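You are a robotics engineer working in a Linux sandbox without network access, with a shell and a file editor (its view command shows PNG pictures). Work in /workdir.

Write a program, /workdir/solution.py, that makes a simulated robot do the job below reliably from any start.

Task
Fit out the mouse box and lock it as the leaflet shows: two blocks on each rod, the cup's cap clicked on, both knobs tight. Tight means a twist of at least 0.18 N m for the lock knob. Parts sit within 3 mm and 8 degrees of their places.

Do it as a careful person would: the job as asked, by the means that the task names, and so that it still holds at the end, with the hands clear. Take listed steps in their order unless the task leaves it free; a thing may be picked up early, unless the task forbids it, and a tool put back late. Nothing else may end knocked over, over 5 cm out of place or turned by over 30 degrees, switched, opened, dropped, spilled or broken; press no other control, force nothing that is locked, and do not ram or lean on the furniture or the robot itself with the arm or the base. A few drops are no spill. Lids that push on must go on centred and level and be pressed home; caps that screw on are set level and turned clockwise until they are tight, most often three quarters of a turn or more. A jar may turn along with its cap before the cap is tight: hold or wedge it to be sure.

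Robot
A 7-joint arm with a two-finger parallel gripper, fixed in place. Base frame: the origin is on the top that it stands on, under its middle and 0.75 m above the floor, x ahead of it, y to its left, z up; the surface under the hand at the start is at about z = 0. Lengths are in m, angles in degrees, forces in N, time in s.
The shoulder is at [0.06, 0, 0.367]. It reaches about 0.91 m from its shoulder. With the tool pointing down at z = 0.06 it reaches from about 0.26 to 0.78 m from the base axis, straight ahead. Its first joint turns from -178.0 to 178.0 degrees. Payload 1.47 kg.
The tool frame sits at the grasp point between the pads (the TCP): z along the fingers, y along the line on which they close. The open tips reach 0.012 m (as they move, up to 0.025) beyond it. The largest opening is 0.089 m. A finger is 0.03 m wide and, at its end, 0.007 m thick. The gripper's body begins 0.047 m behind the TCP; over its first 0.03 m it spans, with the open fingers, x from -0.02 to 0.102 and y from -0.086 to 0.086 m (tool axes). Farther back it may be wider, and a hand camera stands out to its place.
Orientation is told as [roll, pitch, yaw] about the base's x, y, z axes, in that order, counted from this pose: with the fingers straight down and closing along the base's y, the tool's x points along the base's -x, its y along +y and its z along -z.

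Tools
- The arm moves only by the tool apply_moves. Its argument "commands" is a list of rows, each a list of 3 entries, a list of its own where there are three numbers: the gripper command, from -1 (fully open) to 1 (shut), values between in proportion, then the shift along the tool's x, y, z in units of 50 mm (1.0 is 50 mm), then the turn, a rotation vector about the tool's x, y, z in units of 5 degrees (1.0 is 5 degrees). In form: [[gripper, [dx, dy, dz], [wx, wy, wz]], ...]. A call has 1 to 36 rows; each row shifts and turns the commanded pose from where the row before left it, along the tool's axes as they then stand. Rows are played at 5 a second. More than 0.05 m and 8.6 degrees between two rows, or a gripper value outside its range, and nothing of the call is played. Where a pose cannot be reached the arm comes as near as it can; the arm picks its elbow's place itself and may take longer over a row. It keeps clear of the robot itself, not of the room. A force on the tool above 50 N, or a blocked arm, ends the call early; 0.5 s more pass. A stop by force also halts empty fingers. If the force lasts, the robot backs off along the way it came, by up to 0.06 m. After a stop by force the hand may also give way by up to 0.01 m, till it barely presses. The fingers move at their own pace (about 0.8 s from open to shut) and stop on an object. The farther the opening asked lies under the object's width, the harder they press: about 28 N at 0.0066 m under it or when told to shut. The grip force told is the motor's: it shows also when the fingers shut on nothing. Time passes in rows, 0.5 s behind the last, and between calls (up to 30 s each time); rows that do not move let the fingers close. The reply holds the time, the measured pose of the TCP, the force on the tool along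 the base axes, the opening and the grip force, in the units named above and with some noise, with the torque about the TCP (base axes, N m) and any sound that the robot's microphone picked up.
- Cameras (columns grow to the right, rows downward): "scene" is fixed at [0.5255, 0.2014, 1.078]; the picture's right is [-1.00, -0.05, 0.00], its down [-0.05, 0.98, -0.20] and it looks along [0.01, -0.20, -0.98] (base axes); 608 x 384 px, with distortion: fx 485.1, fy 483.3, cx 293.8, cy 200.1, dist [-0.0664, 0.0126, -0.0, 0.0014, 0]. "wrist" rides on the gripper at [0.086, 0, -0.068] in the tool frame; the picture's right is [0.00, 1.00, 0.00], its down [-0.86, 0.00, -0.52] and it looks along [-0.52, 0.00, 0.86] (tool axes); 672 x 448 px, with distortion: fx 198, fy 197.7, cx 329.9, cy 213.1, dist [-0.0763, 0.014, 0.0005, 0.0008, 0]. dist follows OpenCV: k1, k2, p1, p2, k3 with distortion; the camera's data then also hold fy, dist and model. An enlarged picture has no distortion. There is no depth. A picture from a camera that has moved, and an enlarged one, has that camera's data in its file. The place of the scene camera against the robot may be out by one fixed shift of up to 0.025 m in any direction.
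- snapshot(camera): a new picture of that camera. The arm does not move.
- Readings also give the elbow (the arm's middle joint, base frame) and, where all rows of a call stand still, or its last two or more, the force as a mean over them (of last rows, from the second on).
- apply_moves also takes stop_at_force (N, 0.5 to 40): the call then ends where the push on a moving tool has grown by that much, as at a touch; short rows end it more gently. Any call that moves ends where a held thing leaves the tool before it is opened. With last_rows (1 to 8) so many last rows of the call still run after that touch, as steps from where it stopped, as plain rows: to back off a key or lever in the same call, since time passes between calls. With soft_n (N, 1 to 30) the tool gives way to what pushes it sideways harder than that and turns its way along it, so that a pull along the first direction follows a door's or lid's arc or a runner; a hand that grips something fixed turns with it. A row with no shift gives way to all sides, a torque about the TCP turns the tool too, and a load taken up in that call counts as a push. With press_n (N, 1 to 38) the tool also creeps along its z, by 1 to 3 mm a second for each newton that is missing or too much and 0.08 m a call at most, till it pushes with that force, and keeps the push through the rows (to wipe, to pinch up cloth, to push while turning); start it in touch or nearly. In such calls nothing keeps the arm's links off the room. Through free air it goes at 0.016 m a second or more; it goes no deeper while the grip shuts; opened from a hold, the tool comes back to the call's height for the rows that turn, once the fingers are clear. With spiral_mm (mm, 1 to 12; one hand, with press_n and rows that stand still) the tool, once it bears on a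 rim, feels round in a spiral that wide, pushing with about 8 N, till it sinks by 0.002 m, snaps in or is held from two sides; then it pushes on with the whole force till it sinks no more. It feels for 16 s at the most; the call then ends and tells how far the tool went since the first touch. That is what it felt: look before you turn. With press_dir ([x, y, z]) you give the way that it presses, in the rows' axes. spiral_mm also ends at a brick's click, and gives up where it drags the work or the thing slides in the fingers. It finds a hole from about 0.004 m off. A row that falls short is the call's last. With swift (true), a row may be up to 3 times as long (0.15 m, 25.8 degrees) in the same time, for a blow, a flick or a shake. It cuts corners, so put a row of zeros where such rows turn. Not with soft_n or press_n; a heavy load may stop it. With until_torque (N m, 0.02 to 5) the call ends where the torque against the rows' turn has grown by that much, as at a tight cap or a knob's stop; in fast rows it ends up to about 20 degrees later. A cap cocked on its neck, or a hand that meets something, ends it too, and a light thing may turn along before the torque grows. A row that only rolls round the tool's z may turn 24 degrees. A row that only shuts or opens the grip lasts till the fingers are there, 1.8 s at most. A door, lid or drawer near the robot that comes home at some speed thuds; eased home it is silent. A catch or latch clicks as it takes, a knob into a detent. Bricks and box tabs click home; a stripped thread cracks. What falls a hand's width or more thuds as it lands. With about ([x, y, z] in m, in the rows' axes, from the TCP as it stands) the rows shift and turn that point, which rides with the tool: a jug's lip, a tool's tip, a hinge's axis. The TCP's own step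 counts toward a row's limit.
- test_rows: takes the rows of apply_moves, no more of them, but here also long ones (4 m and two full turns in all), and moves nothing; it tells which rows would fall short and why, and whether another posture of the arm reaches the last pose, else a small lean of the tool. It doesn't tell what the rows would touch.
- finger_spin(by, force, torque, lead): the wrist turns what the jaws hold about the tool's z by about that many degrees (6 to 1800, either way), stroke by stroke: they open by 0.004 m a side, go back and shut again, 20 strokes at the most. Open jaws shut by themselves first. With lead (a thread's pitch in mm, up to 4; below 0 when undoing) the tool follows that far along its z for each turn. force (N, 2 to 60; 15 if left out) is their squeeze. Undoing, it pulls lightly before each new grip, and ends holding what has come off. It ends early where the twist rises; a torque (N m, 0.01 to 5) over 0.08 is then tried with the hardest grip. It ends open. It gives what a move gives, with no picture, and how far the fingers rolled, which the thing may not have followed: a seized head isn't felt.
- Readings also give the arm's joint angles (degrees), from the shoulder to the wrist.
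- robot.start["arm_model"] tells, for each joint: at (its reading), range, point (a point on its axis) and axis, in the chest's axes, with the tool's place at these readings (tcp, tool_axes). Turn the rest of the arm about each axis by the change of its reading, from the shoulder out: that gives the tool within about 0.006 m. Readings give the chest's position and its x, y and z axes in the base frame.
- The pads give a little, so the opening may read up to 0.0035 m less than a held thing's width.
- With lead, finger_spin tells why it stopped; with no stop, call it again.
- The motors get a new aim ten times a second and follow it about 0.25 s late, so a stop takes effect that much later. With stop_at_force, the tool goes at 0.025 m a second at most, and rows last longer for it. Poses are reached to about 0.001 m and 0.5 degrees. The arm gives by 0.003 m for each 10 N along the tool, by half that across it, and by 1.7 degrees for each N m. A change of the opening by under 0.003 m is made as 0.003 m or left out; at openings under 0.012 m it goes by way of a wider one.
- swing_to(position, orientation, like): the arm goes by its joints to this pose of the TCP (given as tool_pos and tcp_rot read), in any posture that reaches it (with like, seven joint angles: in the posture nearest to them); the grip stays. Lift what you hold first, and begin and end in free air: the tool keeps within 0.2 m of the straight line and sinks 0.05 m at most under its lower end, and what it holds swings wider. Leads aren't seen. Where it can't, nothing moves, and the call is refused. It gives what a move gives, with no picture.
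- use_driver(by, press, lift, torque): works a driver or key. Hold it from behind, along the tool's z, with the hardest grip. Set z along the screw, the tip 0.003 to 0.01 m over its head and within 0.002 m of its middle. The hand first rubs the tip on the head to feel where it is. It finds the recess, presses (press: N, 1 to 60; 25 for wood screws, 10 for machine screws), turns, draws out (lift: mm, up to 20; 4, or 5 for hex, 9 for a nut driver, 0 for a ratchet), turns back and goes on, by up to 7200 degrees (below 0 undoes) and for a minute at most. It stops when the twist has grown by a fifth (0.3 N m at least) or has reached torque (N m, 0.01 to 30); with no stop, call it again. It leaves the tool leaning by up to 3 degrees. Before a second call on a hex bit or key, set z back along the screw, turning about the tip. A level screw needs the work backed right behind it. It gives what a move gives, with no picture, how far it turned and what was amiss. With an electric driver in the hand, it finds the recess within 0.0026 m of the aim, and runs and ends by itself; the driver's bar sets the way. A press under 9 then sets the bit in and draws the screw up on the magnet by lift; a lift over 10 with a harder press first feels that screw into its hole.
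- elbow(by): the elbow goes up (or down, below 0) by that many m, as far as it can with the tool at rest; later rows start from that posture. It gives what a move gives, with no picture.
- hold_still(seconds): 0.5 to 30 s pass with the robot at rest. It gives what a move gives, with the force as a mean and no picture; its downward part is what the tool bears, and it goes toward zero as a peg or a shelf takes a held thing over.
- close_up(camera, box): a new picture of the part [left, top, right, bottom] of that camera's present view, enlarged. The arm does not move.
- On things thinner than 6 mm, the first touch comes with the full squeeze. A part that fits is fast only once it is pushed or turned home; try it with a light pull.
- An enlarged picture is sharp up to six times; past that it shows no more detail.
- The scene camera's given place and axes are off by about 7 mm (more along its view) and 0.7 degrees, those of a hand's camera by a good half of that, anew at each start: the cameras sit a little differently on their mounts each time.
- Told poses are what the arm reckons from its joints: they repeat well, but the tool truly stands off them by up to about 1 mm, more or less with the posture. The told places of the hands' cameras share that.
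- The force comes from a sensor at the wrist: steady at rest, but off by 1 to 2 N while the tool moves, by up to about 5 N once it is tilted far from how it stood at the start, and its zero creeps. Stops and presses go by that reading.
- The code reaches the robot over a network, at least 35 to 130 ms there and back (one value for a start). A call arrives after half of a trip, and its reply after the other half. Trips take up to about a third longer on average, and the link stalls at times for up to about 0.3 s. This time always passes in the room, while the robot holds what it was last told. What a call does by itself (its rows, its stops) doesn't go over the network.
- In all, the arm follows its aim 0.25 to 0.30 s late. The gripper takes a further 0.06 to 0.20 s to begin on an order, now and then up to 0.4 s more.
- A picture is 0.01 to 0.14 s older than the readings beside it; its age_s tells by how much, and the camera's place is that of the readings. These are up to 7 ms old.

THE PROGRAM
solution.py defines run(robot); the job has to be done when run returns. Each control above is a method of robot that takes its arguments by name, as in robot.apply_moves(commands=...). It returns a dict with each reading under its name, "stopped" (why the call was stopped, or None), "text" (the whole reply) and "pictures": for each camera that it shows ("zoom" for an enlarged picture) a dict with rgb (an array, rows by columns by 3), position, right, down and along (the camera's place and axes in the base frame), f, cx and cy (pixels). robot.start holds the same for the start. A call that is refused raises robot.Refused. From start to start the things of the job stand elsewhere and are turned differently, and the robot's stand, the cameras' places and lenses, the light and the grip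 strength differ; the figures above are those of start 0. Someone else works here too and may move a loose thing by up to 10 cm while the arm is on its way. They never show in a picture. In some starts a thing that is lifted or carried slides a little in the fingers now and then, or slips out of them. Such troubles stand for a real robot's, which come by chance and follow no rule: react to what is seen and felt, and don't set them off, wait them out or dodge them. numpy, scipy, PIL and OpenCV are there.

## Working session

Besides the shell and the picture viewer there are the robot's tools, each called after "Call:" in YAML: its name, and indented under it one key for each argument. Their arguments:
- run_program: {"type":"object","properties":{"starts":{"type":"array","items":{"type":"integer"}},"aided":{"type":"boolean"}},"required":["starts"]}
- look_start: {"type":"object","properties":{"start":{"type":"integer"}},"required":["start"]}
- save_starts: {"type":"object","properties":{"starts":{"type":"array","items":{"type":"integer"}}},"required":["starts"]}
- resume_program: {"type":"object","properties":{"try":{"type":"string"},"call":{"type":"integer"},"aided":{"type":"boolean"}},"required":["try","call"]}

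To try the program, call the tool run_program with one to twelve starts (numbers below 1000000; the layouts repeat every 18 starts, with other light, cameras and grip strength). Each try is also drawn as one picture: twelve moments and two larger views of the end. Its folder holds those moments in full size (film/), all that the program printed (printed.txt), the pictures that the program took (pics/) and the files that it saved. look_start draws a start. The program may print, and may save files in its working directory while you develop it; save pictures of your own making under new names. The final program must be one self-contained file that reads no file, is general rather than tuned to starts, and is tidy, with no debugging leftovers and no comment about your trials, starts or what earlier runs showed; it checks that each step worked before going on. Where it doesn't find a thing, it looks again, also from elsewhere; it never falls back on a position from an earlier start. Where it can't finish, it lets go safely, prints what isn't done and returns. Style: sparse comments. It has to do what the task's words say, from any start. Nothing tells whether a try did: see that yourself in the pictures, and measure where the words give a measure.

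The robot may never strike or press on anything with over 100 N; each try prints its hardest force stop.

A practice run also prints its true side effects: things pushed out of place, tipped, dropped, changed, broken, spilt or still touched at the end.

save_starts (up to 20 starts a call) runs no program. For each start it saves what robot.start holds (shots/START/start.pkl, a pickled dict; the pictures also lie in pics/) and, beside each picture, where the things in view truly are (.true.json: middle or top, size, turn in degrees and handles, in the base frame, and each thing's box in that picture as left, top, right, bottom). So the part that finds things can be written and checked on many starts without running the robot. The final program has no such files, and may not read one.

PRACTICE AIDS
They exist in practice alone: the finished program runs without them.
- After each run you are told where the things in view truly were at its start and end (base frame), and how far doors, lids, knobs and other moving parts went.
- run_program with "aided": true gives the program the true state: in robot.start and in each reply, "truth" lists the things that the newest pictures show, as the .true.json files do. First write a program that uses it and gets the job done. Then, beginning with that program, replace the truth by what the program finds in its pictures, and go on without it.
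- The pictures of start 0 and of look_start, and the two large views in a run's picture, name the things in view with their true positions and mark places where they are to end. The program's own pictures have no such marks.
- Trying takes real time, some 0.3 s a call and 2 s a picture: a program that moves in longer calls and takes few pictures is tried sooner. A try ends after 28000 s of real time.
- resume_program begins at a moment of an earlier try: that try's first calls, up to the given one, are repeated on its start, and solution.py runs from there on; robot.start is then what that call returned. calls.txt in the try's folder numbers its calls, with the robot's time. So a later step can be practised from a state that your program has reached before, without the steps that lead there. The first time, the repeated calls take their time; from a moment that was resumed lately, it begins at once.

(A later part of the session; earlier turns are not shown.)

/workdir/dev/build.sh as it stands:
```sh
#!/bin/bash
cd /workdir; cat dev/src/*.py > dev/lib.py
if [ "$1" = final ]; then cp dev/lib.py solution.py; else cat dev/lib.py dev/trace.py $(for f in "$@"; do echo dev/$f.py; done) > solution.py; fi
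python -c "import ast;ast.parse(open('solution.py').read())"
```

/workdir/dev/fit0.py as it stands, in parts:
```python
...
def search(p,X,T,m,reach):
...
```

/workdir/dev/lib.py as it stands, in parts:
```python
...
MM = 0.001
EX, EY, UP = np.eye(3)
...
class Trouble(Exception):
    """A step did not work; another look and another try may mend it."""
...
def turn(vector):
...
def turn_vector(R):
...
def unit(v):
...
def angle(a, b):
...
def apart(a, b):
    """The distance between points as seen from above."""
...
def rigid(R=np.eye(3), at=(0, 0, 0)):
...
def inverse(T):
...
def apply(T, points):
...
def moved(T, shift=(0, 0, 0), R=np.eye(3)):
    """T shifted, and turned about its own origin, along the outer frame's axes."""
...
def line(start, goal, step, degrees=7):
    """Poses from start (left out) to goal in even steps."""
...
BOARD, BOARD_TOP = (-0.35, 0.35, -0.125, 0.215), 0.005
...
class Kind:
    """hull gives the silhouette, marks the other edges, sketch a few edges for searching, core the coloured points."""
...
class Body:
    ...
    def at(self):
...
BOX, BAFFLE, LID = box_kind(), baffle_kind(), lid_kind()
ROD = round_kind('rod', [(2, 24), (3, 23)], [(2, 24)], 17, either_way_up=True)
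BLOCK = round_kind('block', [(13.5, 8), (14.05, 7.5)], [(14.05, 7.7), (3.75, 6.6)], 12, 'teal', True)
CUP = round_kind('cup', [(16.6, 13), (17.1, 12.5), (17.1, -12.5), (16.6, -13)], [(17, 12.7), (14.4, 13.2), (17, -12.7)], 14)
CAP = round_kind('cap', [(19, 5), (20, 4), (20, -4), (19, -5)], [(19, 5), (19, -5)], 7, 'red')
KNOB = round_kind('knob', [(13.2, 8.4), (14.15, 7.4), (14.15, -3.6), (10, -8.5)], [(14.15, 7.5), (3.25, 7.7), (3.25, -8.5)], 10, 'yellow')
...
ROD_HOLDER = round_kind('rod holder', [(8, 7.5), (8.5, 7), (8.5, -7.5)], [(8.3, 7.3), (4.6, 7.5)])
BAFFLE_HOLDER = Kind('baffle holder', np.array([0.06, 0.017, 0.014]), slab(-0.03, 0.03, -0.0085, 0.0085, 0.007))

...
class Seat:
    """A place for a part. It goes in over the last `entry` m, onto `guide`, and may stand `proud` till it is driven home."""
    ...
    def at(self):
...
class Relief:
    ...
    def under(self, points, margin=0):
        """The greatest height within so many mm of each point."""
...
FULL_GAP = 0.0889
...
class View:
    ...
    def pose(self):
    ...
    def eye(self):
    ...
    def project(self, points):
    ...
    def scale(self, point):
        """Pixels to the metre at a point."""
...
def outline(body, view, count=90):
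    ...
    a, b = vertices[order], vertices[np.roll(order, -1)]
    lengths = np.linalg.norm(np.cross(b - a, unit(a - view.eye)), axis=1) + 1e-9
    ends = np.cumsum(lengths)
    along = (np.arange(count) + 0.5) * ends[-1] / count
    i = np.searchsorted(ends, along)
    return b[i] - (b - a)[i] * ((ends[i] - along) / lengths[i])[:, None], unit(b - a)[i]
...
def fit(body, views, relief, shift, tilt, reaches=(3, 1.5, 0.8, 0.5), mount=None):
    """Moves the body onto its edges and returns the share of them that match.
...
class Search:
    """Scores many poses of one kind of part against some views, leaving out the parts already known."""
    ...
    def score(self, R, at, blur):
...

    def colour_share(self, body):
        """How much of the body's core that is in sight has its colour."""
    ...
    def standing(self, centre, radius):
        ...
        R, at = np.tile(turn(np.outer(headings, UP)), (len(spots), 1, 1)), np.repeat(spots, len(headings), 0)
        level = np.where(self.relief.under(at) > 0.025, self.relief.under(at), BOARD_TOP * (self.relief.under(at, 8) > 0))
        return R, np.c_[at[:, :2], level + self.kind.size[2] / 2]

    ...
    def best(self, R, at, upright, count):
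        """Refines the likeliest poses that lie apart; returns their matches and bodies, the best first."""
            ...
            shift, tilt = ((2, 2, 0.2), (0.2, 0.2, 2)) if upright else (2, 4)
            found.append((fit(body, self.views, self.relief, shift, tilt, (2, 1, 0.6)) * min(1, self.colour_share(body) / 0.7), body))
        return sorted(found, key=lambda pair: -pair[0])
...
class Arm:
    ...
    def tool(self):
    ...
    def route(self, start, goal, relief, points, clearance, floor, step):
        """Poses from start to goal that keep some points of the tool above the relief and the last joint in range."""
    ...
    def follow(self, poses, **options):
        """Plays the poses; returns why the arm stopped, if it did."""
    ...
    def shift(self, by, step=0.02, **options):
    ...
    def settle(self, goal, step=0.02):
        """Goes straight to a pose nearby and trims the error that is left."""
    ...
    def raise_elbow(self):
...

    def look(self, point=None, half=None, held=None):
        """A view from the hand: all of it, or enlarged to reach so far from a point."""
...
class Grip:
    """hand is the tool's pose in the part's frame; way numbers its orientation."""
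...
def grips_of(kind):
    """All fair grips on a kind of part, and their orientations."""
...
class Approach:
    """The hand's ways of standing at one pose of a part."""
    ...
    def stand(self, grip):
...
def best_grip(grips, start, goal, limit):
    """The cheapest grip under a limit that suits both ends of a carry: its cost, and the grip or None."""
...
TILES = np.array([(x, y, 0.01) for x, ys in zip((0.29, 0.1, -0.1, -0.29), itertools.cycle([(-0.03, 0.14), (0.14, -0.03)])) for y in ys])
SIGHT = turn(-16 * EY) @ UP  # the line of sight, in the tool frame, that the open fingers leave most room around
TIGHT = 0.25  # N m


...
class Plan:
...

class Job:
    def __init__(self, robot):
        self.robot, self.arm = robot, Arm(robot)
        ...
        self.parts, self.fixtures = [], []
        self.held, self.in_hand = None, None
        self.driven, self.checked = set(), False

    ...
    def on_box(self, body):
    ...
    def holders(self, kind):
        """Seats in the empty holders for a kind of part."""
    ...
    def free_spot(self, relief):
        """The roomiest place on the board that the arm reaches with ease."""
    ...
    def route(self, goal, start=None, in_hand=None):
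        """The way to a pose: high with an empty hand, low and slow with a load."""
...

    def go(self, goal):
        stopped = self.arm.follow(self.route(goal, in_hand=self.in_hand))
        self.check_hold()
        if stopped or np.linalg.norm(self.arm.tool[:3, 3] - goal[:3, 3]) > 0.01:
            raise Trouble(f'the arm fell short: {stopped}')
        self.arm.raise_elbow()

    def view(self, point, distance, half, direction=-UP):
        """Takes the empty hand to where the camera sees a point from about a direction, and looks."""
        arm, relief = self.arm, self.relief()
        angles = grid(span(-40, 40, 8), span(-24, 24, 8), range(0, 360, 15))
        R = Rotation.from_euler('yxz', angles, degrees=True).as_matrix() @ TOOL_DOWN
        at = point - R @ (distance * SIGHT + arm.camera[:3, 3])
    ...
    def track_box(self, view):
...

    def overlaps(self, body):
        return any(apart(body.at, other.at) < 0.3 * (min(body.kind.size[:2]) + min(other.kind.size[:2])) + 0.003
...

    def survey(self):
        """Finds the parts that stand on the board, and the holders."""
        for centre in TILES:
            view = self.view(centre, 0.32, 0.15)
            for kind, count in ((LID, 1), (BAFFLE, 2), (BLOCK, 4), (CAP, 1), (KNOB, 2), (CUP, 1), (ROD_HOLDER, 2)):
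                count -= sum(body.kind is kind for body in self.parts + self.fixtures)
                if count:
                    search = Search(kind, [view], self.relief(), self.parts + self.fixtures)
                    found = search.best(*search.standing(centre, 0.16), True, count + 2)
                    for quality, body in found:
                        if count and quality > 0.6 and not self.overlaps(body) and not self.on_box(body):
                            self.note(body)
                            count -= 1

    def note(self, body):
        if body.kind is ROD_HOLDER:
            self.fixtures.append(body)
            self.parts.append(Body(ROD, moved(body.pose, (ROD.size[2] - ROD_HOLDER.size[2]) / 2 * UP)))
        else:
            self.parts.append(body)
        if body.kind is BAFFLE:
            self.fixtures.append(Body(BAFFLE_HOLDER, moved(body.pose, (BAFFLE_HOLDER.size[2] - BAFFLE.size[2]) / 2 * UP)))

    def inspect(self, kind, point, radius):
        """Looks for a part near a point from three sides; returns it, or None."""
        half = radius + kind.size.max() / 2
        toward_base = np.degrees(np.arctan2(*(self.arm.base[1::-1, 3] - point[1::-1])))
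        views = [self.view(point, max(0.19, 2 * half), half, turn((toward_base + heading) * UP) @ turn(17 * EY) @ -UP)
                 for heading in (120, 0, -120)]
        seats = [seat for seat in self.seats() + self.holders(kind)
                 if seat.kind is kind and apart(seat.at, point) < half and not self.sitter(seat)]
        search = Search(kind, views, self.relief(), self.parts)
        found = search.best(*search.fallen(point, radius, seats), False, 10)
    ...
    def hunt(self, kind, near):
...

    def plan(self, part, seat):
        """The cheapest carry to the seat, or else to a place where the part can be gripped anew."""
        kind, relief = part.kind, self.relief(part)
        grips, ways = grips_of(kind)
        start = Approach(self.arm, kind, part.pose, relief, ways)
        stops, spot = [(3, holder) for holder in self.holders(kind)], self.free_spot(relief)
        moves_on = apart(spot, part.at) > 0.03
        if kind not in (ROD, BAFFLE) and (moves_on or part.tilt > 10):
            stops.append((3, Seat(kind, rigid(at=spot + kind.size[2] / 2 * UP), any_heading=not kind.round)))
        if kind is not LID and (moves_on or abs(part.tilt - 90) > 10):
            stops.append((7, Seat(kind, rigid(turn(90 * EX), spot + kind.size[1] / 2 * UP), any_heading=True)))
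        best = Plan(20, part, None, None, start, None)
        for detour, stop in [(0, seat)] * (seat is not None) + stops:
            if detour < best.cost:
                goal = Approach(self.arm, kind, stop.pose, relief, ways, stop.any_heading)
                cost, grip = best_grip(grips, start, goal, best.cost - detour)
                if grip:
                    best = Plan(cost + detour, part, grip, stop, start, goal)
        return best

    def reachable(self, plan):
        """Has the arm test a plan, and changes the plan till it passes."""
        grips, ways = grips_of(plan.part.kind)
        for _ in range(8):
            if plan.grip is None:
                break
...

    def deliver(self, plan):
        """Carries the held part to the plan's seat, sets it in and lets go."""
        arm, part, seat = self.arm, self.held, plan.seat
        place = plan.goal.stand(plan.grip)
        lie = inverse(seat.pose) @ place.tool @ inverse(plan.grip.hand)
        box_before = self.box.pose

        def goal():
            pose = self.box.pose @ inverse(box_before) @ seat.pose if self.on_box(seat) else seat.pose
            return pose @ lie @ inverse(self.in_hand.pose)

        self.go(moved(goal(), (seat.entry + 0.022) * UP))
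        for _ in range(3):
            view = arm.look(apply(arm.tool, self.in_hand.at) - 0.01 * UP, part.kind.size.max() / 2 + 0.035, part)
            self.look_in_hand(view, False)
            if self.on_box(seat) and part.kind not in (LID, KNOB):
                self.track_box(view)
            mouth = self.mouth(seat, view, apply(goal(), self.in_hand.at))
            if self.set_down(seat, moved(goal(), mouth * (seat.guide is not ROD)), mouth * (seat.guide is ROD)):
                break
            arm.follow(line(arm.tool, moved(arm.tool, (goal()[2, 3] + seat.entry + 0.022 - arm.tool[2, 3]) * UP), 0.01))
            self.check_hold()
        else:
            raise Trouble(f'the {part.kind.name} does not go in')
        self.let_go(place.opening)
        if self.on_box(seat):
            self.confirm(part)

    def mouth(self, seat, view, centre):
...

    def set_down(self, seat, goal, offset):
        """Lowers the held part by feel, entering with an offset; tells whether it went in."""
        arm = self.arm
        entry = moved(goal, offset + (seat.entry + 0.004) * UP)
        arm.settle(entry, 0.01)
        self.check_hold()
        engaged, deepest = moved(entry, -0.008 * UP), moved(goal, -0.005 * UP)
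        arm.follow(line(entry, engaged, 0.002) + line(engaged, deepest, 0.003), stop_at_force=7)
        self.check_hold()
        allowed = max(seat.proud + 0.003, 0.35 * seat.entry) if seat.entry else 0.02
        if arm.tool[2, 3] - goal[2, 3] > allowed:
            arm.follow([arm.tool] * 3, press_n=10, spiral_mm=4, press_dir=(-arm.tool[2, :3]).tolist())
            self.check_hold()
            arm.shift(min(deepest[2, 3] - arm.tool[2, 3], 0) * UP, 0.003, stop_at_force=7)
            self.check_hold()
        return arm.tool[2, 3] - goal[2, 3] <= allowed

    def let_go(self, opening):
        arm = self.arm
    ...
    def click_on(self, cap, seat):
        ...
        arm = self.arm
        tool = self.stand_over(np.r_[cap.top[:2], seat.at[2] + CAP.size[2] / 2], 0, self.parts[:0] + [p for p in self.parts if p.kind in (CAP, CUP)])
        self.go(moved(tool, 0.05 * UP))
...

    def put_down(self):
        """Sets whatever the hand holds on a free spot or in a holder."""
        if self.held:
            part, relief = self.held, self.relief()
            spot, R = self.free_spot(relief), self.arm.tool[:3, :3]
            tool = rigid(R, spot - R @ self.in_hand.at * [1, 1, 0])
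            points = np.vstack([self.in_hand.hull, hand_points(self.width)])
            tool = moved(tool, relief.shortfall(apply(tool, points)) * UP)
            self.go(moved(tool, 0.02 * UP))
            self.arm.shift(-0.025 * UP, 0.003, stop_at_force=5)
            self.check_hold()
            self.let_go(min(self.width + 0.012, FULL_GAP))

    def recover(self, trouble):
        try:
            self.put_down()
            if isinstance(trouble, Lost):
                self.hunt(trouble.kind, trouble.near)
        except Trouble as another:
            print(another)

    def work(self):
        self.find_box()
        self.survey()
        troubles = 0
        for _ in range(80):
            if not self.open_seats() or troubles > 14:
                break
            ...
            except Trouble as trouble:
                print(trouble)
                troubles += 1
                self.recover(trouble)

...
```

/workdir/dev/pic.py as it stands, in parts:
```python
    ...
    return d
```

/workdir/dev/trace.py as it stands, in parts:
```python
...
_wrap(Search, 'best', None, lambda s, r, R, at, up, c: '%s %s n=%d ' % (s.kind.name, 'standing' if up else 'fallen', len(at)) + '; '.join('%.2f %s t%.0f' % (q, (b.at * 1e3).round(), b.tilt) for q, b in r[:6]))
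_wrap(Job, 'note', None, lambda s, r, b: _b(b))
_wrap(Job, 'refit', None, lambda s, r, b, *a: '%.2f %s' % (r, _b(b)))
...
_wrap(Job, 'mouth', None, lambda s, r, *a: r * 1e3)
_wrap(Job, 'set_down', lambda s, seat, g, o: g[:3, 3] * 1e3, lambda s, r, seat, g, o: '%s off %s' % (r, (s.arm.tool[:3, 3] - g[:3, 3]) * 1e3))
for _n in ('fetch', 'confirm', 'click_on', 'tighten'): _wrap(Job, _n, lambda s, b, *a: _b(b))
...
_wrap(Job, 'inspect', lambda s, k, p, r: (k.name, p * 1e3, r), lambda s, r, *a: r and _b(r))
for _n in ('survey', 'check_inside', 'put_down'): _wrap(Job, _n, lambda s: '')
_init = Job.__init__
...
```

View /workdir/dev/out/a.png

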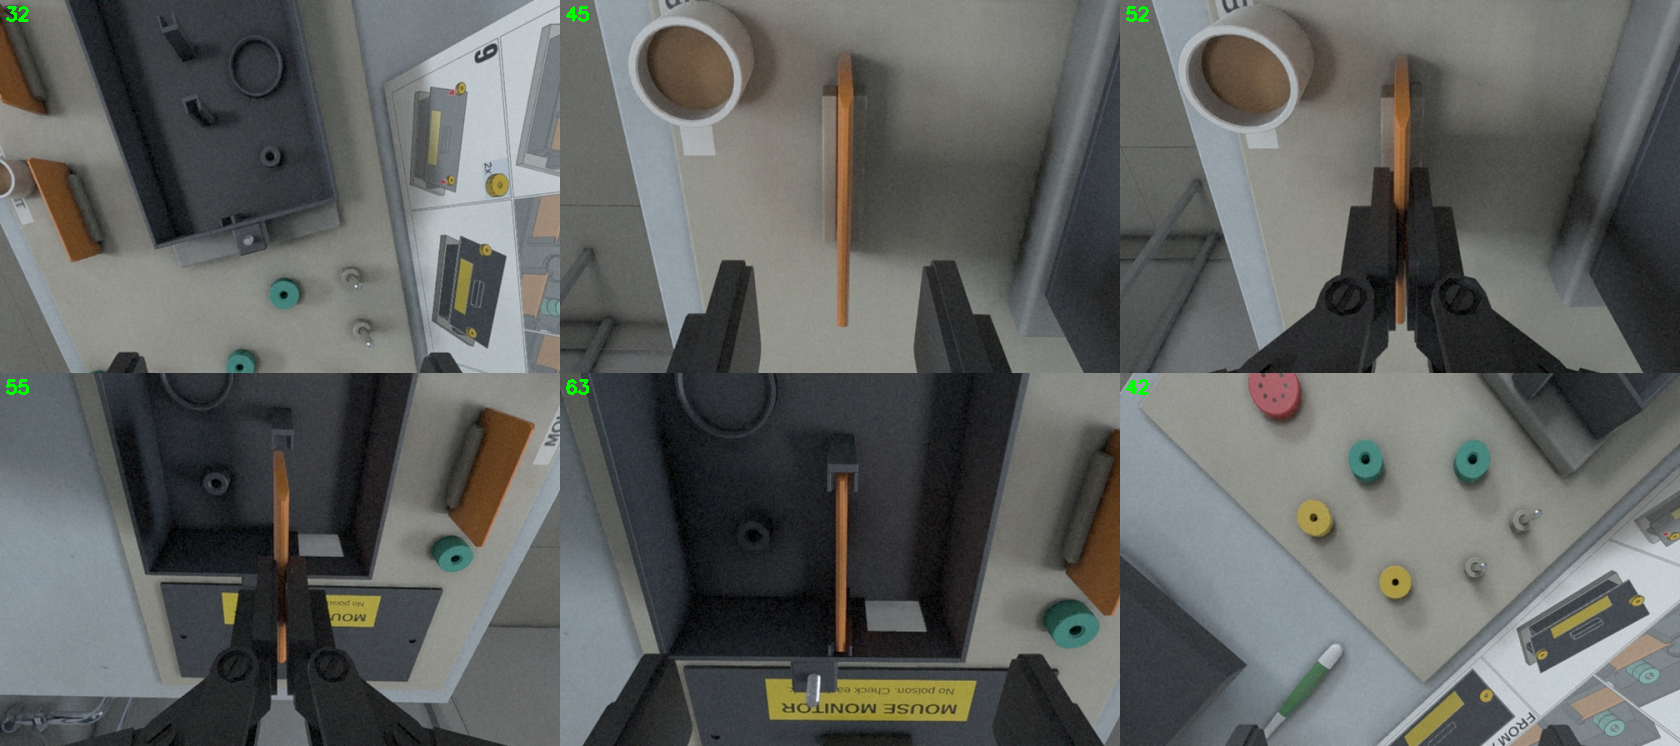

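```bash
cd /workdir && python - <<'E'
import re
def sub(f,a,b,n=1):
    p='dev/src/'+f; s=open(p).read(); assert s.count(a)>=1,(f,a); assert n!=1 or s.count(a)==1,(f,a,s.count(a)); open(p,'w').write(s.replace(a,b))
open('dev/ed.py','w').write('''def sub(f,a,b,n=1):
    import glob
    p=glob.glob('/workdir/dev/src/'+f+'*')[0] if f[0].isdigit() else '/workdir/dev/'+f
    s=open(p).read(); assert s.count(a)>=1,(f,a); assert n!=1 or s.count(a)==1,(f,a,s.count(a)); open(p,'w').write(s.replace(a,b))
def method(f,name,new):
    """replaces def name(...) up to the next def/class/section at the same or lower indent"""
    import glob,re
    p=glob.glob('/workdir/dev/src/'+f+'*')[0]; s=open(p).read()
    m=list(re.finditer(r'^( *)def %s\\('%name,s,re.M)); assert len(m)==1,(name,len(m)); m=m[0]; ind=len(m.group(1))
    e=re.compile(r'\\n\\n+(?= {0,%d}[^ \\n])'%ind).search(s,m.end()); e=e.start() if e else len(s.rstrip())
    open(p,'w').write(s[:m.start()]+new.strip('\\n')+s[e:] if new.strip() else s[:m.start()].rstrip('\\n')+s[e:])
''')
E
cat > /tmp/e1.py <<'E'
import sys; sys.path.insert(0,'/workdir/dev')
from ed import *
sub('20',"""BAFFLE_HOLDER = Kind(""","""ROD_HOLDER.sketch = np.vstack([ROD_HOLDER.sketch, ROD.sketch[ROD.sketch[:, 2] > -8 * MM] + np.eye(7)[2] * 16.5 * MM])
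BAFFLE_HOLDER = Kind(""")
method('20','hit','')
sub('30',"""    lengths = np.linalg.norm(np.cross(b - a, unit(a - view.eye)), axis=1) + 1e-9
""","""    lengths = np.linalg.norm(np.cross(b - a, unit(a - view.eye)), axis=1) + 1e-9
    if body.kind is BAFFLE:  # seen edge-on, only its short edges tell how high it is
        lengths = np.where(lengths > 2 * MM, lengths.clip(0.025), lengths)
""")
sub('35',"""        level = np.where(self.relief.under(at) > 0.025, self.relief.under(at), BOARD_TOP * (self.relief.under(at, 8) > 0))
""","""        level = np.maximum(self.relief.under(at), BOARD_TOP * (self.relief.under(at, 8) > 0))
""")
sub('50','sample_','some',0)
E
python /tmp/e1.py && dev/build.sh && cat > dev/t_hold.py <<'E'
from rv import *
r=Run(sys.argv[1]); ns=r.by('survey')
print(ns)
for n,c in zip(ns,TILES):
    v=r.view(n); bodies=[b for b in r.bodies(ns[-1]) if b.kind not in (ROD,ROD_HOLDER)]; rel=r.relief(n,bodies)
    for kind in (ROD_HOLDER,CUP):
        s=Search(kind,[v],rel,[]); R,at=s.standing(c,0.16); k=at[:,2]<BOARD_TOP+kind.size[2]/2+1e-4; R,at=R[k],at[k]
        out=[]
        for q,b in s.best(R,at,True,4):
            out.append('%.2f s%.2f %s'%(q,s.score(b.pose[None,:3,:3],b.at[None],0.6*MM)[0],(b.at[:2]*1e3).round()))
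        print(n,kind.name,'; '.join(out))
E
cd dev && python t_hold.py 013_start6
```

```text
[20, 23, 26, 29, 32, 35, 39, 42]
20 rod holder 0.43 s0.13 [336. 121.]; 0.40 s0.11 [336. 104.]; 0.39 s0.11 [336.  80.]; 0.30 s0.12 [175.  72.]
20 cup 0.34 s0.15 [171.  47.]; 0.30 s0.18 [172.  62.]; 0.28 s0.14 [173.  83.]; 0.18 s0.15 [169.  76.]
23 rod holder 0.36 s0.15 [338. -17.]; 0.35 s0.13 [205. 174.]; 0.32 s0.14 [338.   6.]; 0.32 s0.13 [338.  18.]
23 cup 0.42 s0.56 [145. 155.]; 0.36 s0.19 [342.  30.]; 0.27 s0.21 [215. 182.]; 0.18 s0.21 [201. 181.]
26 rod holder 0.65 s0.29 [ 44. 142.]; 0.64 s0.38 [-49. 143.]; 0.59 s0.39 [-49. 143.]; 0.54 s0.34 [-32. 142.]
26 cup 0.54 s0.35 [-31. 165.]; 0.53 s0.27 [-50. 167.]; 0.23 s0.25 [216. 183.]; 0.22 s0.26 [231. 182.]
29 rod holder 0.58 s0.13 [114. -90.]; 0.43 s0.15 [120.  87.]; 0.41 s0.13 [ 218. -112.]; 0.00 s0.24 [104.  74.]
29 cup 0.60 s0.18 [90. 84.]; 0.47 s0.16 [ 202. -109.]; 0.41 s0.19 [ 217. -114.]; 0.38 s0.23 [124.  77.]
32 rod holder 0.74 s0.25 [-185.  -74.]; 0.70 s0.31 [-241.  -74.]; 0.68 s0.10 [-118.   78.]; 0.00 s0.18 [-104.   77.]
32 cup 0.72 s0.25 [-91.  73.]; 0.56 s0.40 [-241.   46.]; 0.44 s0.26 [-124.   69.]; 0.42 s0.21 [-188.  -72.]
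35 rod holder 0.69 s0.31 [-47. 142.]; 0.68 s0.35 [ 37. 144.]; 0.64 s0.32 [-41. 142.]; 0.57 s0.39 [ 32. 145.]
35 cup 0.65 s0.49 [-241.   52.]; 0.47 s0.54 [-227.  198.]; 0.45 s0.26 [-53. 165.]; 0.35 s0.25 [-38. 167.]
39 rod holder 0.55 s0.10 [-341.   43.]; 0.49 s0.12 [-215.  188.]; 0.48 s0.12 [-157.  224.]; 0.42 s0.14 [-341.  -11.]
39 cup 0.58 s0.27 [-299.  -25.]; 0.49 s0.28 [-280.   43.]; 0.40 s0.21 [-331.  -17.]; 0.39 s0.50 [-232.  198.]
42 rod holder 0.65 s0.30 [-185.  -74.]; 0.64 s0.40 [-390.  -40.]; 0.51 s0.32 [-417.  -42.]; 0.51 s0.30 [-449.  -44.]
42 cup 0.56 s0.52 [-247.   46.]; 0.55 s0.47 [-301.  -35.]; 0.33 s0.48 [-263.  125.]; 0.31 s0.33 [-279.   54.]
```

```bash
cd /workdir/dev && cat > /tmp/t.py <<'E'
import sys; sys.path.insert(0,'/workdir/dev')
from rv import *
r=Run('013_start6'); ims=[]
for n in (32,39,42):
    v=r.view(n); p=np.array([-0.2125,-0.075,0.02]); u=v.project(p).astype(int); im=draw(v)
    im=np.pad(im,((100,100),(100,100),(0,0)))[u[1]+100-60:u[1]+100+60,u[0]+100-90:u[0]+100+90]
    if im.size: ims.append(cv2.resize(im,None,fx=3,fy=3,interpolation=cv2.INTER_CUBIC))
    print(n,v.f,v.scale(p)/1e3,u)
sheet(ims,3,540)
E
python /tmp/t.py; sed -n 1,40p ds.py
```

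```text
32 415.4 1.2522245067777984 [428 365]
39 415.4 1.1469406111085487 [423 493]
42 413.9 1.3867075637958781 [455 205]
import sys; sys.path.insert(0,'/workdir/dev')
from pic import *
import glob,os
def run_dir(s): return '/workdir/runs/%s_start%d'%('010' if s<2 else '011',s)
def items(s):
    d=run_dir(s); log=json.load(open(d+'/log.json'))
    fs=[f for f in sorted(glob.glob(d+'/pics/*.png')) if not os.path.basename(f).startswith('000_')]
    for l,f in zip(log,fs): l['file']=f
    return log[:len(fs)]
def files(s,*tags): return [l['file'] for l in items(s) if any(l['tag'].startswith(t) for t in tags)]
STARTS=[0,1,2,3,4,5,6,8,9,10,11,12,13,14]
```

View /workdir/dev/out/a.png

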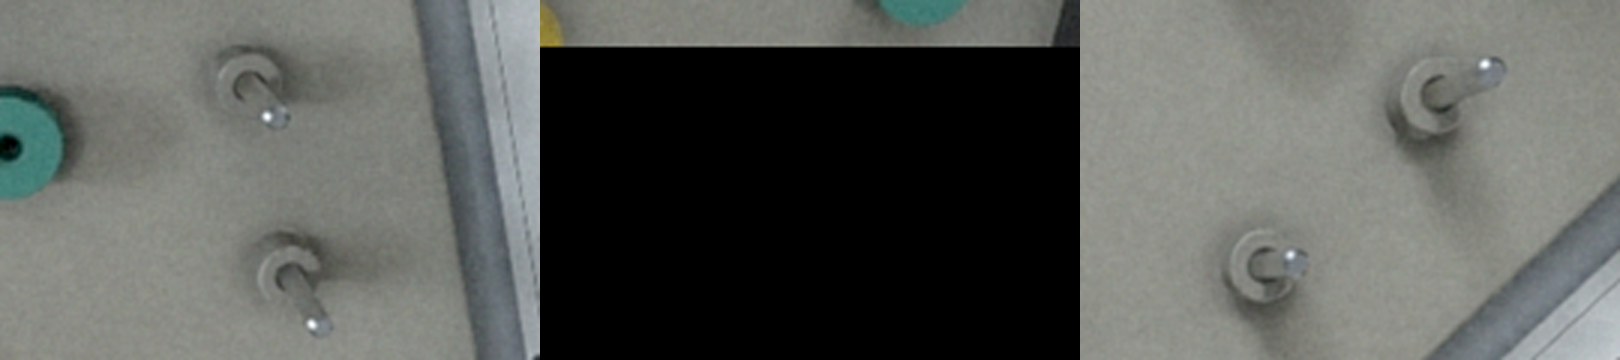

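```bash
cd /workdir && cat > /tmp/e2.py <<'E'
import sys; sys.path.insert(0,'/workdir/dev')
from ed import *
sub('60',"""        self.held, self.in_hand = None, None
        self.driven""","""        self.held, self.in_hand, self.width = None, None, 0.0
        self.driven""")
method('60','survey','''
    def survey(self):
        """Finds the parts that stand on the board, and the holders."""
        views = [self.view(centre, 0.3, 0.14) for centre in TILES]
        for kind, count in ((LID, 1), (BAFFLE, 2), (BLOCK, 4), (CAP, 1), (KNOB, 2), (CUP, 1), (ROD_HOLDER, 2)):
            leads, relief = [], self.relief()
            for centre, view in zip(TILES, views):
                search = Search(kind, [view], relief, self.parts + self.fixtures)
                R, at = search.standing(centre, 0.15)
                free = relief.under(at, int(0.4 * min(kind.size[:2]) / MM) + 4 * (not kind.colour)) < BOARD_TOP + MM
                free &= bool(kind.colour) | (relief.under(at) > 0)
                leads += [(quality + search.merit(body), quality, body) for quality, body in search.best(R[free], at[free], True, count + 1)]
            doubts = []
            for _, quality, body in sorted(leads, key=lambda lead: -lead[0]):
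                if count and quality > 0.35 and len(doubts) < 6 and not any(overlap(body, other) for other in self.parts + self.fixtures + doubts):
                    if kind.colour and quality > 0.65 or self.verify(body):
                        self.note(body)
                        count -= 1
                    else:
                        doubts.append(body)

    def verify(self, body):
        """Takes a close, slanting look at something that seemed to be there."""
        half = body.kind.size.max() / 2 + 0.03
        view = self.view(body.top, max(0.18, 2 * half), half, self.slant(body.at, 0, 15))
        return self.refit(body, view, 3) > 0.5

    def slant(self, point, heading, lean):
        """A line of sight that leans from the vertical; at heading 0 it runs toward the robot."""
        toward_base = np.degrees(np.arctan2(*(self.arm.base[1::-1, 3] - point[1::-1])))
        return turn((toward_base + heading) * UP) @ turn(-lean * EY) @ -UP
''')
method('60','overlaps','')
sub('60','''class Job:
''','''def overlap(a, b):
    return apart(a.at, b.at) < 0.3 * (min(a.kind.size[:2]) + min(b.kind.size[:2])) + 0.003 and abs(a.at[2] - b.at[2]) < 0.01


class Job:
''')
sub('60',"""        toward_base = np.degrees(np.arctan2(*(self.arm.base[1::-1, 3] - point[1::-1])))
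        views = [self.view(point, max(0.19, 2 * half), half, turn((toward_base + heading) * UP) @ turn(17 * EY) @ -UP)
                 for heading in (120, 0, -120)]
""","""        views = [self.view(point, max(0.19, 2 * half), half, self.slant(point, heading, 17)) for heading in (-60, 180, 60)]
""")
sub('35','''    def colour_share(''','''    def merit(self, body):
        return self.score(body.pose[None, :3, :3], body.at[None], 0.6 * MM)[0]

    def colour_share(''')
sub('35','''            found.append((fit(''','''            scores[(np.linalg.norm(at - body.at, axis=1) < 0.012) & (upright | (abs(R[..., 2] @ body.axis) > 0.9))] = -1
            found.append((fit(''')
method('60','plan','''
    def plan(self, part, seat):
        """The cheapest carry to the seat, or else to a place where the part can be gripped anew."""
        relief, (grips, ways) = self.relief(part), grips_of(part.kind)
        start = Approach(self.arm, part.kind, part.pose, relief, ways)
        stops = [(detour, stop) for detour, stop in self.stops(part.kind, relief)
                 if apart(stop.at, part.at) > 0.03 or angle(stop.pose[:3, 2], part.axis) > 10]
        best = Plan(20, part, None, None, start, None)
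        for detour, stop in [(0, seat)] * (seat is not None) + stops:
            if detour < best.cost:
                goal = Approach(self.arm, part.kind, stop.pose, relief, ways, stop.any_heading)
                cost, grip = best_grip(grips, start, goal, best.cost - detour)
                if grip:
                    best = Plan(cost + detour, part, grip, stop, start, goal)
        return best

    def stops(self, kind, relief):
        """Places off the box where a part can rest, each with the cost of the detour."""
        stops, spot = [(3, holder) for holder in self.holders(kind)], self.free_spot(relief)
        if kind not in (ROD, BAFFLE):
            stops.append((3, Seat(kind, rigid(at=spot + kind.size[2] / 2 * UP), any_heading=not kind.round)))
        if kind is not LID:
            stops.append((7, Seat(kind, rigid(turn(90 * EX), spot + kind.size[1] / 2 * UP), any_heading=True)))
        return stops
''')
method('60','deliver','''
    def deliver(self, plan):
        """Carries the held part to the plan's seat, sets it in and lets go."""
        arm, part, seat = self.arm, self.held, plan.seat
        place = plan.goal.stand(plan.grip)
        lie = max(plan.goal.poses, key=lambda pose: (pose * (place.tool @ self.in_hand.pose))[:3, :3].sum())
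        anchor = self.box if self.on_box(seat) else Body(BOX, np.eye(4))
        lie = inverse(anchor.pose) @ lie

        def goal():
            return anchor.pose @ lie @ inverse(self.in_hand.pose)

        self.go(moved(goal(), (seat.entry + HOVER) * UP))
        for _ in range(3):
            view = arm.look(apply(arm.tool, self.in_hand.at) - 0.01 * UP, part.kind.size.max() / 2 + 0.035, part)
            self.look_in_hand(view, False)
            if anchor is self.box and part.kind not in (LID, KNOB):
                self.track_box(view)
            mouth = self.mouth(seat, view, apply(goal(), self.in_hand.at))
            if self.set_down(seat, moved(goal(), mouth * (seat.guide is not ROD)), mouth * (seat.guide is ROD)):
                break
            arm.shift(max(0.0, goal()[2, 3] + seat.entry + HOVER - arm.tool[2, 3]) * UP, 0.01)
            self.check_hold()
        else:
            raise Trouble(f'the {part.kind.name} does not go in')
        self.let_go(place.opening)
        self.confirm(part, moved(anchor.pose @ lie, seat.proud * UP))
''')
method('60','set_down','''
    def set_down(self, seat, goal, offset):
        """Lowers the held part by feel, entering with an offset; tells whether it went in."""
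        arm = self.arm
        above, entry, engaged = (moved(goal, offset + (seat.entry + height) * UP) for height in (0.016, 0.003, -0.004))
        deepest = moved(goal, -0.005 * UP)
        arm.settle(above, 0.01)
        self.check_hold()
        arm.follow(line(above, entry, 0.004) + line(entry, engaged, 0.002) + line(engaged, deepest, 0.003), stop_at_force=7)
        self.check_hold()
        allowed = max(seat.proud + 0.003, 0.35 * seat.entry) if seat.entry else 0.03
        if arm.tool[2, 3] - goal[2, 3] > allowed:
            arm.follow([arm.tool] * 3, press_n=10, spiral_mm=4, press_dir=(-arm.tool[2, :3]).tolist())
            self.check_hold()
            arm.shift(min(deepest[2, 3] - arm.tool[2, 3], 0) * UP, 0.003, stop_at_force=7)
            self.check_hold()
        return arm.tool[2, 3] - goal[2, 3] <= allowed
''')
method('60','confirm','''
    def confirm(self, part, hoped=None):
        """Checks by sight that a part is where it was left, or where it was hoped to settle."""
        arm, kind = self.arm, part.kind
        half = kind.size.max() / 2 + 0.035
        if arm.tool[2, 3] > 0.125:
            arm.grip(FULL_GAP)
        sides = [part.pose[:3, 1] * side * np.sign(part.pose[:3, 1] @ (self.box.at + 0.2 * EY - part.at)) * 0.45 - UP for side in (-1, 1)]
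        for direction in sides if kind is BAFFLE else (None, self.slant(part.at, 0, 15)):
            view = arm.look(part.at, half) if direction is None else self.view(part.at, max(0.18, 2 * half), half, direction)
            if self.on_box(part) and kind not in (LID, KNOB):
                self.track_box(view)
            left, trials = part.pose, []
            for favour, part.pose in [(0.0, left)] + [(0.05, hoped)] * (hoped is not None):
                trials.append((self.refit(part, view, 2) + favour, part.pose))
            quality, part.pose = max(trials, key=lambda trial: trial[0])
            if quality > 0.55:
                return
            part.pose = left
        self.lose(part, 'is not where it was put')
''')
sub('60',"self.parts[:0] + [p for p in self.parts if p.kind in (CAP, CUP)]","[part for part in self.parts if part.kind in (CAP, CUP)]")
method('60','put_down','''
    def put_down(self):
        """Sets whatever the hand holds in a holder or on a free spot, or failing that on what lies below."""
        part, relief = self.held, self.relief()
        grip = Grip(inverse(self.in_hand.pose), self.width, 0.0, 0)
        goals = [(detour, stop, Approach(self.arm, part.kind, stop.pose, relief, grip.hand[None, :3, :3], stop.any_heading))
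                 for detour, stop in self.stops(part.kind, relief)]
        detour, stop, goal = min(goals, key=lambda goal: goal[0] + goal[2].stand(grip).cost)
        try:
            if goal.stand(grip).tool is not None:
                return self.deliver(Plan(detour, part, grip, stop, None, goal))
            self.go(moved(self.arm.tool, (stop.at - apply(self.arm.tool, self.in_hand.at)) * [1, 1, 0]))
        except Lost:
            raise
        except Trouble as trouble:
            print(trouble)
        self.arm.shift(-self.arm.tool[2, 3] * UP, 0.004, stop_at_force=5)
        self.check_hold()
        self.let_go(min(self.width + 0.012, FULL_GAP))
        self.lose(part, 'was put down')
''')
method('60','recover','''
    def recover(self, trouble):
        """Empties the hand and finds what has been lost."""
        for _ in range(3):
            print(trouble)
            try:
                if self.held:
                    self.put_down()
                elif isinstance(trouble, Lost):
                    self.hunt(trouble.kind, trouble.near)
                return
            except Trouble as another:
                trouble = another if isinstance(another, Lost) or not isinstance(trouble, Lost) else trouble
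''')
sub('60',"""                print(trouble)
                troubles += 1""","""                troubles += 1""")
sub('60',"""        print(trouble)
    job.recover(None)
""","""        job.recover(trouble)
""")
sub('60',"TIGHT = 0.25  # N m\n","HOVER = 0.022\nTIGHT = 0.25  # N m\n")
method('60','go','''
    def go(self, goal):
        for again in (False, True):
            stopped = self.arm.follow(self.route(goal, in_hand=self.in_hand))
            self.check_hold()
            error = inverse(goal) @ self.arm.tool
            if not stopped and np.linalg.norm(error[:3, 3]) < 0.005 and np.linalg.norm(turn_vector(error[:3, :3])) < 3:
                return self.arm.raise_elbow()
            if again or self.held:
                raise Trouble(f'the arm fell short: {stopped}')
            self.arm.unwind()
''')
sub('40','''    def look(self''','''    def unwind(self):
        """Lifts the hand and brings the arm into a plain posture, with the fingers down."""
        self.shift(max(0.0, 0.25 - self.tool[2, 3]) * UP, 0.03)
        at = np.array(self.reading['tool_pos']) * [1, 1, 0]
        bearing = float(np.degrees(np.arctan2(at[1], at[0])))
        try:
            self.reading = self.robot.swing_to(position=(unit(at) * 0.45 + 0.32 * UP).tolist(), orientation=[0, 0, bearing + 180],
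                                               like=[bearing, 0, 0, 115, 0, 65, 0])
        except self.robot.Refused:
            self.raise_elbow()

    def look(self''')
sub('trace.py',"_wrap(Job, 'note'","_wrap(Job, 'verify', None, lambda s, r, b: r)\n_wrap(Job, 'note'")
E
python /tmp/e2.py && dev/build.sh && grep -n "J \[" runs/013_start6/log.txt | sed -n 1,12p | cut -c1-200
```

```text
1:  1    0  . apply 1  [306.8 282.4 360.2] F [-0.1, 0.0, 0.0] gap 88.9 J [41, -20, 7, 131, 2, 68, -133] el 0.66 
2:  3    0  . apply 27  [ 482.7 -100.   350. ] F [0.0, 0.4, 0.1] gap 88.9 J [-3, -7, -10, 121, -1, 66, 1] el 0.66 
5:  5    1   . apply 6  [  0.4  -1.4 159.9] F [0.4, 0.4, -0.1] gap 88.9 J [-6, 23, -10, 117, 6, 40, -4] el 0.62 
7:  7    1   . apply 12  [ -0.2   0.8 160.2] F [0.0, -0.1, 0.4] gap 88.9 J [9, 24, -25, 117, 16, 41, 79] el 0.61 
9:  9    1   . apply 5  [  0.2  -0.2 175.6] F [-0.1, -0.2, -0.1] gap 88.9 J [32, 32, -40, 114, -13, 48, 110] el 0.60 
11: 11    1   . apply 13  [ -0.3  -0.1 174.6] F [0.2, 0.4, -0.2] gap 88.9 J [-15, 15, -4, 142, -19, -8, 17] el 0.64 
13: 13    1   . apply 13  [  0.1  -0.3 174.9] F [0.0, 0.7, 0.1] gap 88.9 J [-85, 54, 68, 113, -25, 51, -84] el 0.52 
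14: 14    1   . elbow 0 {'by': 0.08617287926737638} [  0.3  -0.5 175.3] F [0.3, 0.5, 0.2] gap 88.9 J [-44, 27, 20, 112, 28, 52, -119] el 0.61 
16: 16    1   . apply 5  [  0.4  -0.  159.8] F [0.0, -0.2, -0.3] gap 88.9 J [-22, 23, 7, 117, -5, 40, -86] el 0.62 
20: 19    3   . apply 9  [197.8 -53.1 228.7] F [0.3, 0.7, -0.1] gap 88.9 J [-21, 44, 4, 78, 16, 40, -44] el 0.54 
30: 22    3   . apply 5  [226.7 138.9 240.6] F [0.1, 0.3, -0.1] gap 88.9 J [4, 46, -6, 68, 6, 49, -3] el 0.53 
40: 25    4   . apply 5  [ 37.  140.8 239.7] F [0.2, 0.4, -0.3] gap 88.9 J [9, 11, -8, 125, 2, 29, -1] el 0.64 
```

Call:
run_program:
  starts: [7,1,2]
  aided: true

```text
start 7: the program ran to its end; ended at 866 s after 418 calls; force stops 0; side effects: none; picture: runs/014_start7/film.png
truly, at the start (base frame, m): baffle middle [0.627, 0.015, 0.03], turned 180.0 degrees; bait rod middle [0.38, -0.21, 0.029], turned 180.0 degrees; bait block middle [0.396, -0.083, 0.013], turned 129.0 degrees; bait block middle [0.478, -0.019, 0.013], turned 79.0 degrees; baffle middle [0.503, 0.015, 0.03], turned 180.0 degrees; bait rod middle [0.325, -0.21, 0.029], turned 180.0 degrees; bait block middle [0.318, -0.145, 0.013], turned 180.0 degrees; bait block middle [0.355, 0.028, 0.013], turned -128.0 degrees; lure cup middle [0.517, 0.056, 0.018], turned -52.0 degrees; box lid middle [0.82, -0.1, 0.017], turned -90.0 degrees; lock knob middle [0.25, -0.132, 0.014], turned -168.0 degrees; lock knob middle [0.255, -0.083, 0.014], turned 180.0 degrees; vented cap middle [0.295, -0.027, 0.01], turned -86.0 degrees; mouse box kit board middle [0.565, -0.09, 0.01], turned 180.0 degrees; mouse box middle [0.565, -0.135, 0.051], turned 180.0 degrees
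truly, at the end (base frame, m): box lid middle [0.565, -0.135, 0.093], turned -180.0 degrees; lock knob middle [0.685, -0.136, 0.093], turned 153.0 degrees; lock knob middle [0.445, -0.135, 0.093], turned 161.0 degrees; mouse box middle [0.565, -0.135, 0.051], turned 180.0 degrees; mouse box kit board middle [0.565, -0.09, 0.01], turned 180.0 degrees; leaflet middle [0.325, -0.37, 0.133], turned 180.0 degrees; blue cold water paddle middle [0.648, -0.45, 0.2], turned to -0.0 degrees (shut 0.0, open 20.0); old toothbrush middle [0.09, -0.18, 0.008], turned -176.0 degrees; red hot water paddle middle [0.75, -0.454, 0.2], turned to -0.0 degrees (shut 0.0, open 20.0)
truly, parts that move: blue cold water paddle turns from 0 (shut) to 20 (open) degrees: -0 at the start, -0 to -0 on the way, -0 at the end; red hot water paddle turns from 0 (shut) to 20 (open) degrees: -0 at the start, -0 to -0 on the way, -0 at the end
[180] the block was not between the fingers
[418] The box is fitted out and locked.
calls 418 pics 82 cpu 23

start 1: the program ran to its end; ended at 229 s after 143 calls; force stops 0; side effects: none; picture: runs/014_start1/film.png
truly, at the start (base frame, m): baffle middle [0.433, 0.454, 0.03], turned -135.0 degrees; bait rod middle [0.417, 0.12, 0.029], turned -135.0 degrees; bait block middle [0.359, 0.17, 0.013], turned -153.0 degrees; bait block middle [0.283, 0.269, 0.013], turned 38.0 degrees; baffle middle [0.345, 0.366, 0.03], turned -135.0 degrees; bait rod middle [0.378, 0.081, 0.029], turned -135.0 degrees; bait block middle [0.327, 0.122, 0.013], turned -135.0 degrees; bait block middle [0.3, 0.214, 0.013], turned 172.0 degrees; lure cup middle [0.238, 0.324, 0.018], turned -14.0 degrees; box lid middle [0.65, 0.509, 0.017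], turned -45.0 degrees; lock knob middle [0.283, 0.078, 0.014], turned -135.0 degrees; lock knob middle [0.222, 0.089, 0.014], turned -77.0 degrees; vented cap middle [0.212, 0.219, 0.01], turned -135.0 degrees; leaflet middle [0.491, -0.032, 0.133], turned -135.0 degrees; old toothbrush middle [0.191, -0.064, 0.008], turned -131.0 degrees; mouse box middle [0.495, 0.304, 0.051], turned -135.0 degrees
truly, at the end (base frame, m): baffle middle [0.533, 0.359, 0.056], turned -135.0 degrees; bait rod middle [0.562, 0.329, 0.055], turned -115.0 degrees; bait block middle [0.359, 0.17, 0.013], turned -153.0 degrees; bait block middle [0.283, 0.269, 0.013], turned 38.0 degrees; baffle middle [0.441, 0.267, 0.056], turned -135.0 degrees; bait rod middle [0.378, 0.081, 0.029], turned -135.0 degrees; bait block middle [0.328, 0.122, 0.013], turned -135.0 degrees; bait block middle [0.3, 0.214, 0.013], turned 172.0 degrees; lure cup middle [0.238, 0.324, 0.018], turned -14.0 degrees; box lid middle [0.651, 0.509, 0.017], turned -45.0 degrees; lock knob middle [0.283, 0.078, 0.014], turned -135.0 degrees; lock knob middle [0.222, 0.089, 0.014], turned -77.0 degrees; vented cap middle [0.212, 0.219, 0.01], turned -135.0 degrees; mouse box middle [0.495, 0.304, 0.051], turned -135.0 degrees; mouse box kit board middle [0.463, 0.336, 0.01], turned -135.0 degrees; blue cold water paddle middle [0.776, 0.14, 0.2], turned to -0.0 degrees (shut 0.0, open 20.0)
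truly, parts that move: blue cold water paddle turns from 0 (shut) to 20 (open) degrees: -0 at the start, -0 to -0 on the way, -0 at the end
[106] the rod is not where it was
[141] no grip on the rod is in reach
[141] no grip on the rod is in reach
[141] no grip on the rod is in reach
[141] no grip on the rod is in reach
[141] no grip on the rod is in reach
[141] no grip on the rod is in reach
[141] no grip on the rod is in reach
[141] no grip on the rod is in reach
[141] no grip on the rod is in reach
[141] no grip on the rod is in reach
[141] no grip on the rod is in reach
[141] no grip on the rod is in reach
[141] no grip on the rod is in reach
[141] no grip on the rod is in reach
[143] Not done: rod, block, block, block, block, cup, cap, lid, knob, knob
calls 143 pics 36 cpu 69

start 2: the program ran to its end; ended at 1022 s after 471 calls; force stops 0; side effects: none; picture: runs/014_start2/film.png
truly, at the start (base frame, m): baffle middle [0.397, 0.419, 0.03], turned -135.0 degrees; bait rod middle [0.382, 0.085, 0.029], turned -135.0 degrees; bait block middle [0.326, 0.134, 0.013], turned 113.0 degrees; bait block middle [0.247, 0.141, 0.013], turned 81.0 degrees; baffle middle [0.31, 0.331, 0.03], turned -135.0 degrees; bait rod middle [0.343, 0.046, 0.029], turned -135.0 degrees; bait block middle [0.307, 0.074, 0.013], turned -157.0 degrees; bait block middle [0.273, 0.246, 0.013], turned 71.0 degrees; lure cup middle [0.304, 0.397, 0.018], turned -175.0 degrees; box lid middle [0.674, 0.463, 0.017], turned -48.0 degrees; lock knob middle [0.241, 0.021, 0.014], turned -91.0 degrees; lock knob middle [0.206, 0.062, 0.014], turned -3.0 degrees; vented cap middle [0.177, 0.184, 0.01], turned -135.0 degrees; mouse box middle [0.46, 0.269,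 0.051], turned -135.0 degrees; mouse box kit board middle [0.428, 0.301, 0.01], turned -135.0 degrees; leaflet middle [0.456, -0.067, 0.133], turned -135.0 degrees
truly, at the end (base frame, m): box lid middle [0.46, 0.27, 0.093], turned -135.0 degrees; lock knob middle [0.545, 0.354, 0.093], turned -128.0 degrees; lock knob middle [0.375, 0.184, 0.093], turned -18.0 degrees; mouse box middle [0.46, 0.269, 0.051], turned -135.0 degrees; mouse box kit board middle [0.428, 0.301, 0.01], turned -135.0 degrees; leaflet middle [0.456, -0.067, 0.133], turned -135.0 degrees; blue cold water paddle middle [0.741, 0.105, 0.2], turned to -0.0 degrees (shut 0.0, open 20.0); old toothbrush middle [0.156, -0.099, 0.008], turned -131.0 degrees; red hot water paddle middle [0.816, 0.175, 0.2], turned to -0.0 degrees (shut 0.0, open 20.0)
truly, parts that move: blue cold water paddle turns from 0 (shut) to 20 (open) degrees: -0 at the start, -0 to -0 on the way, -0 at the end; red hot water paddle turns from 0 (shut) to 20 (open) degrees: -0 at the start, -0 to -0 on the way, -0 at the end
[339] the knob is not tight
[348] the knob is not tight
[355] the knob is not tight
[364] the knob is not tight
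[373] the knob is not tight
[382] the knob is not tight
[391] the knob is not tight
[400] the knob is not tight
[409] the knob is not tight
[416] the knob is not tight
[425] the knob is not tight
[471] The box is fitted out and locked.
calls 471 pics 85 cpu 18
```

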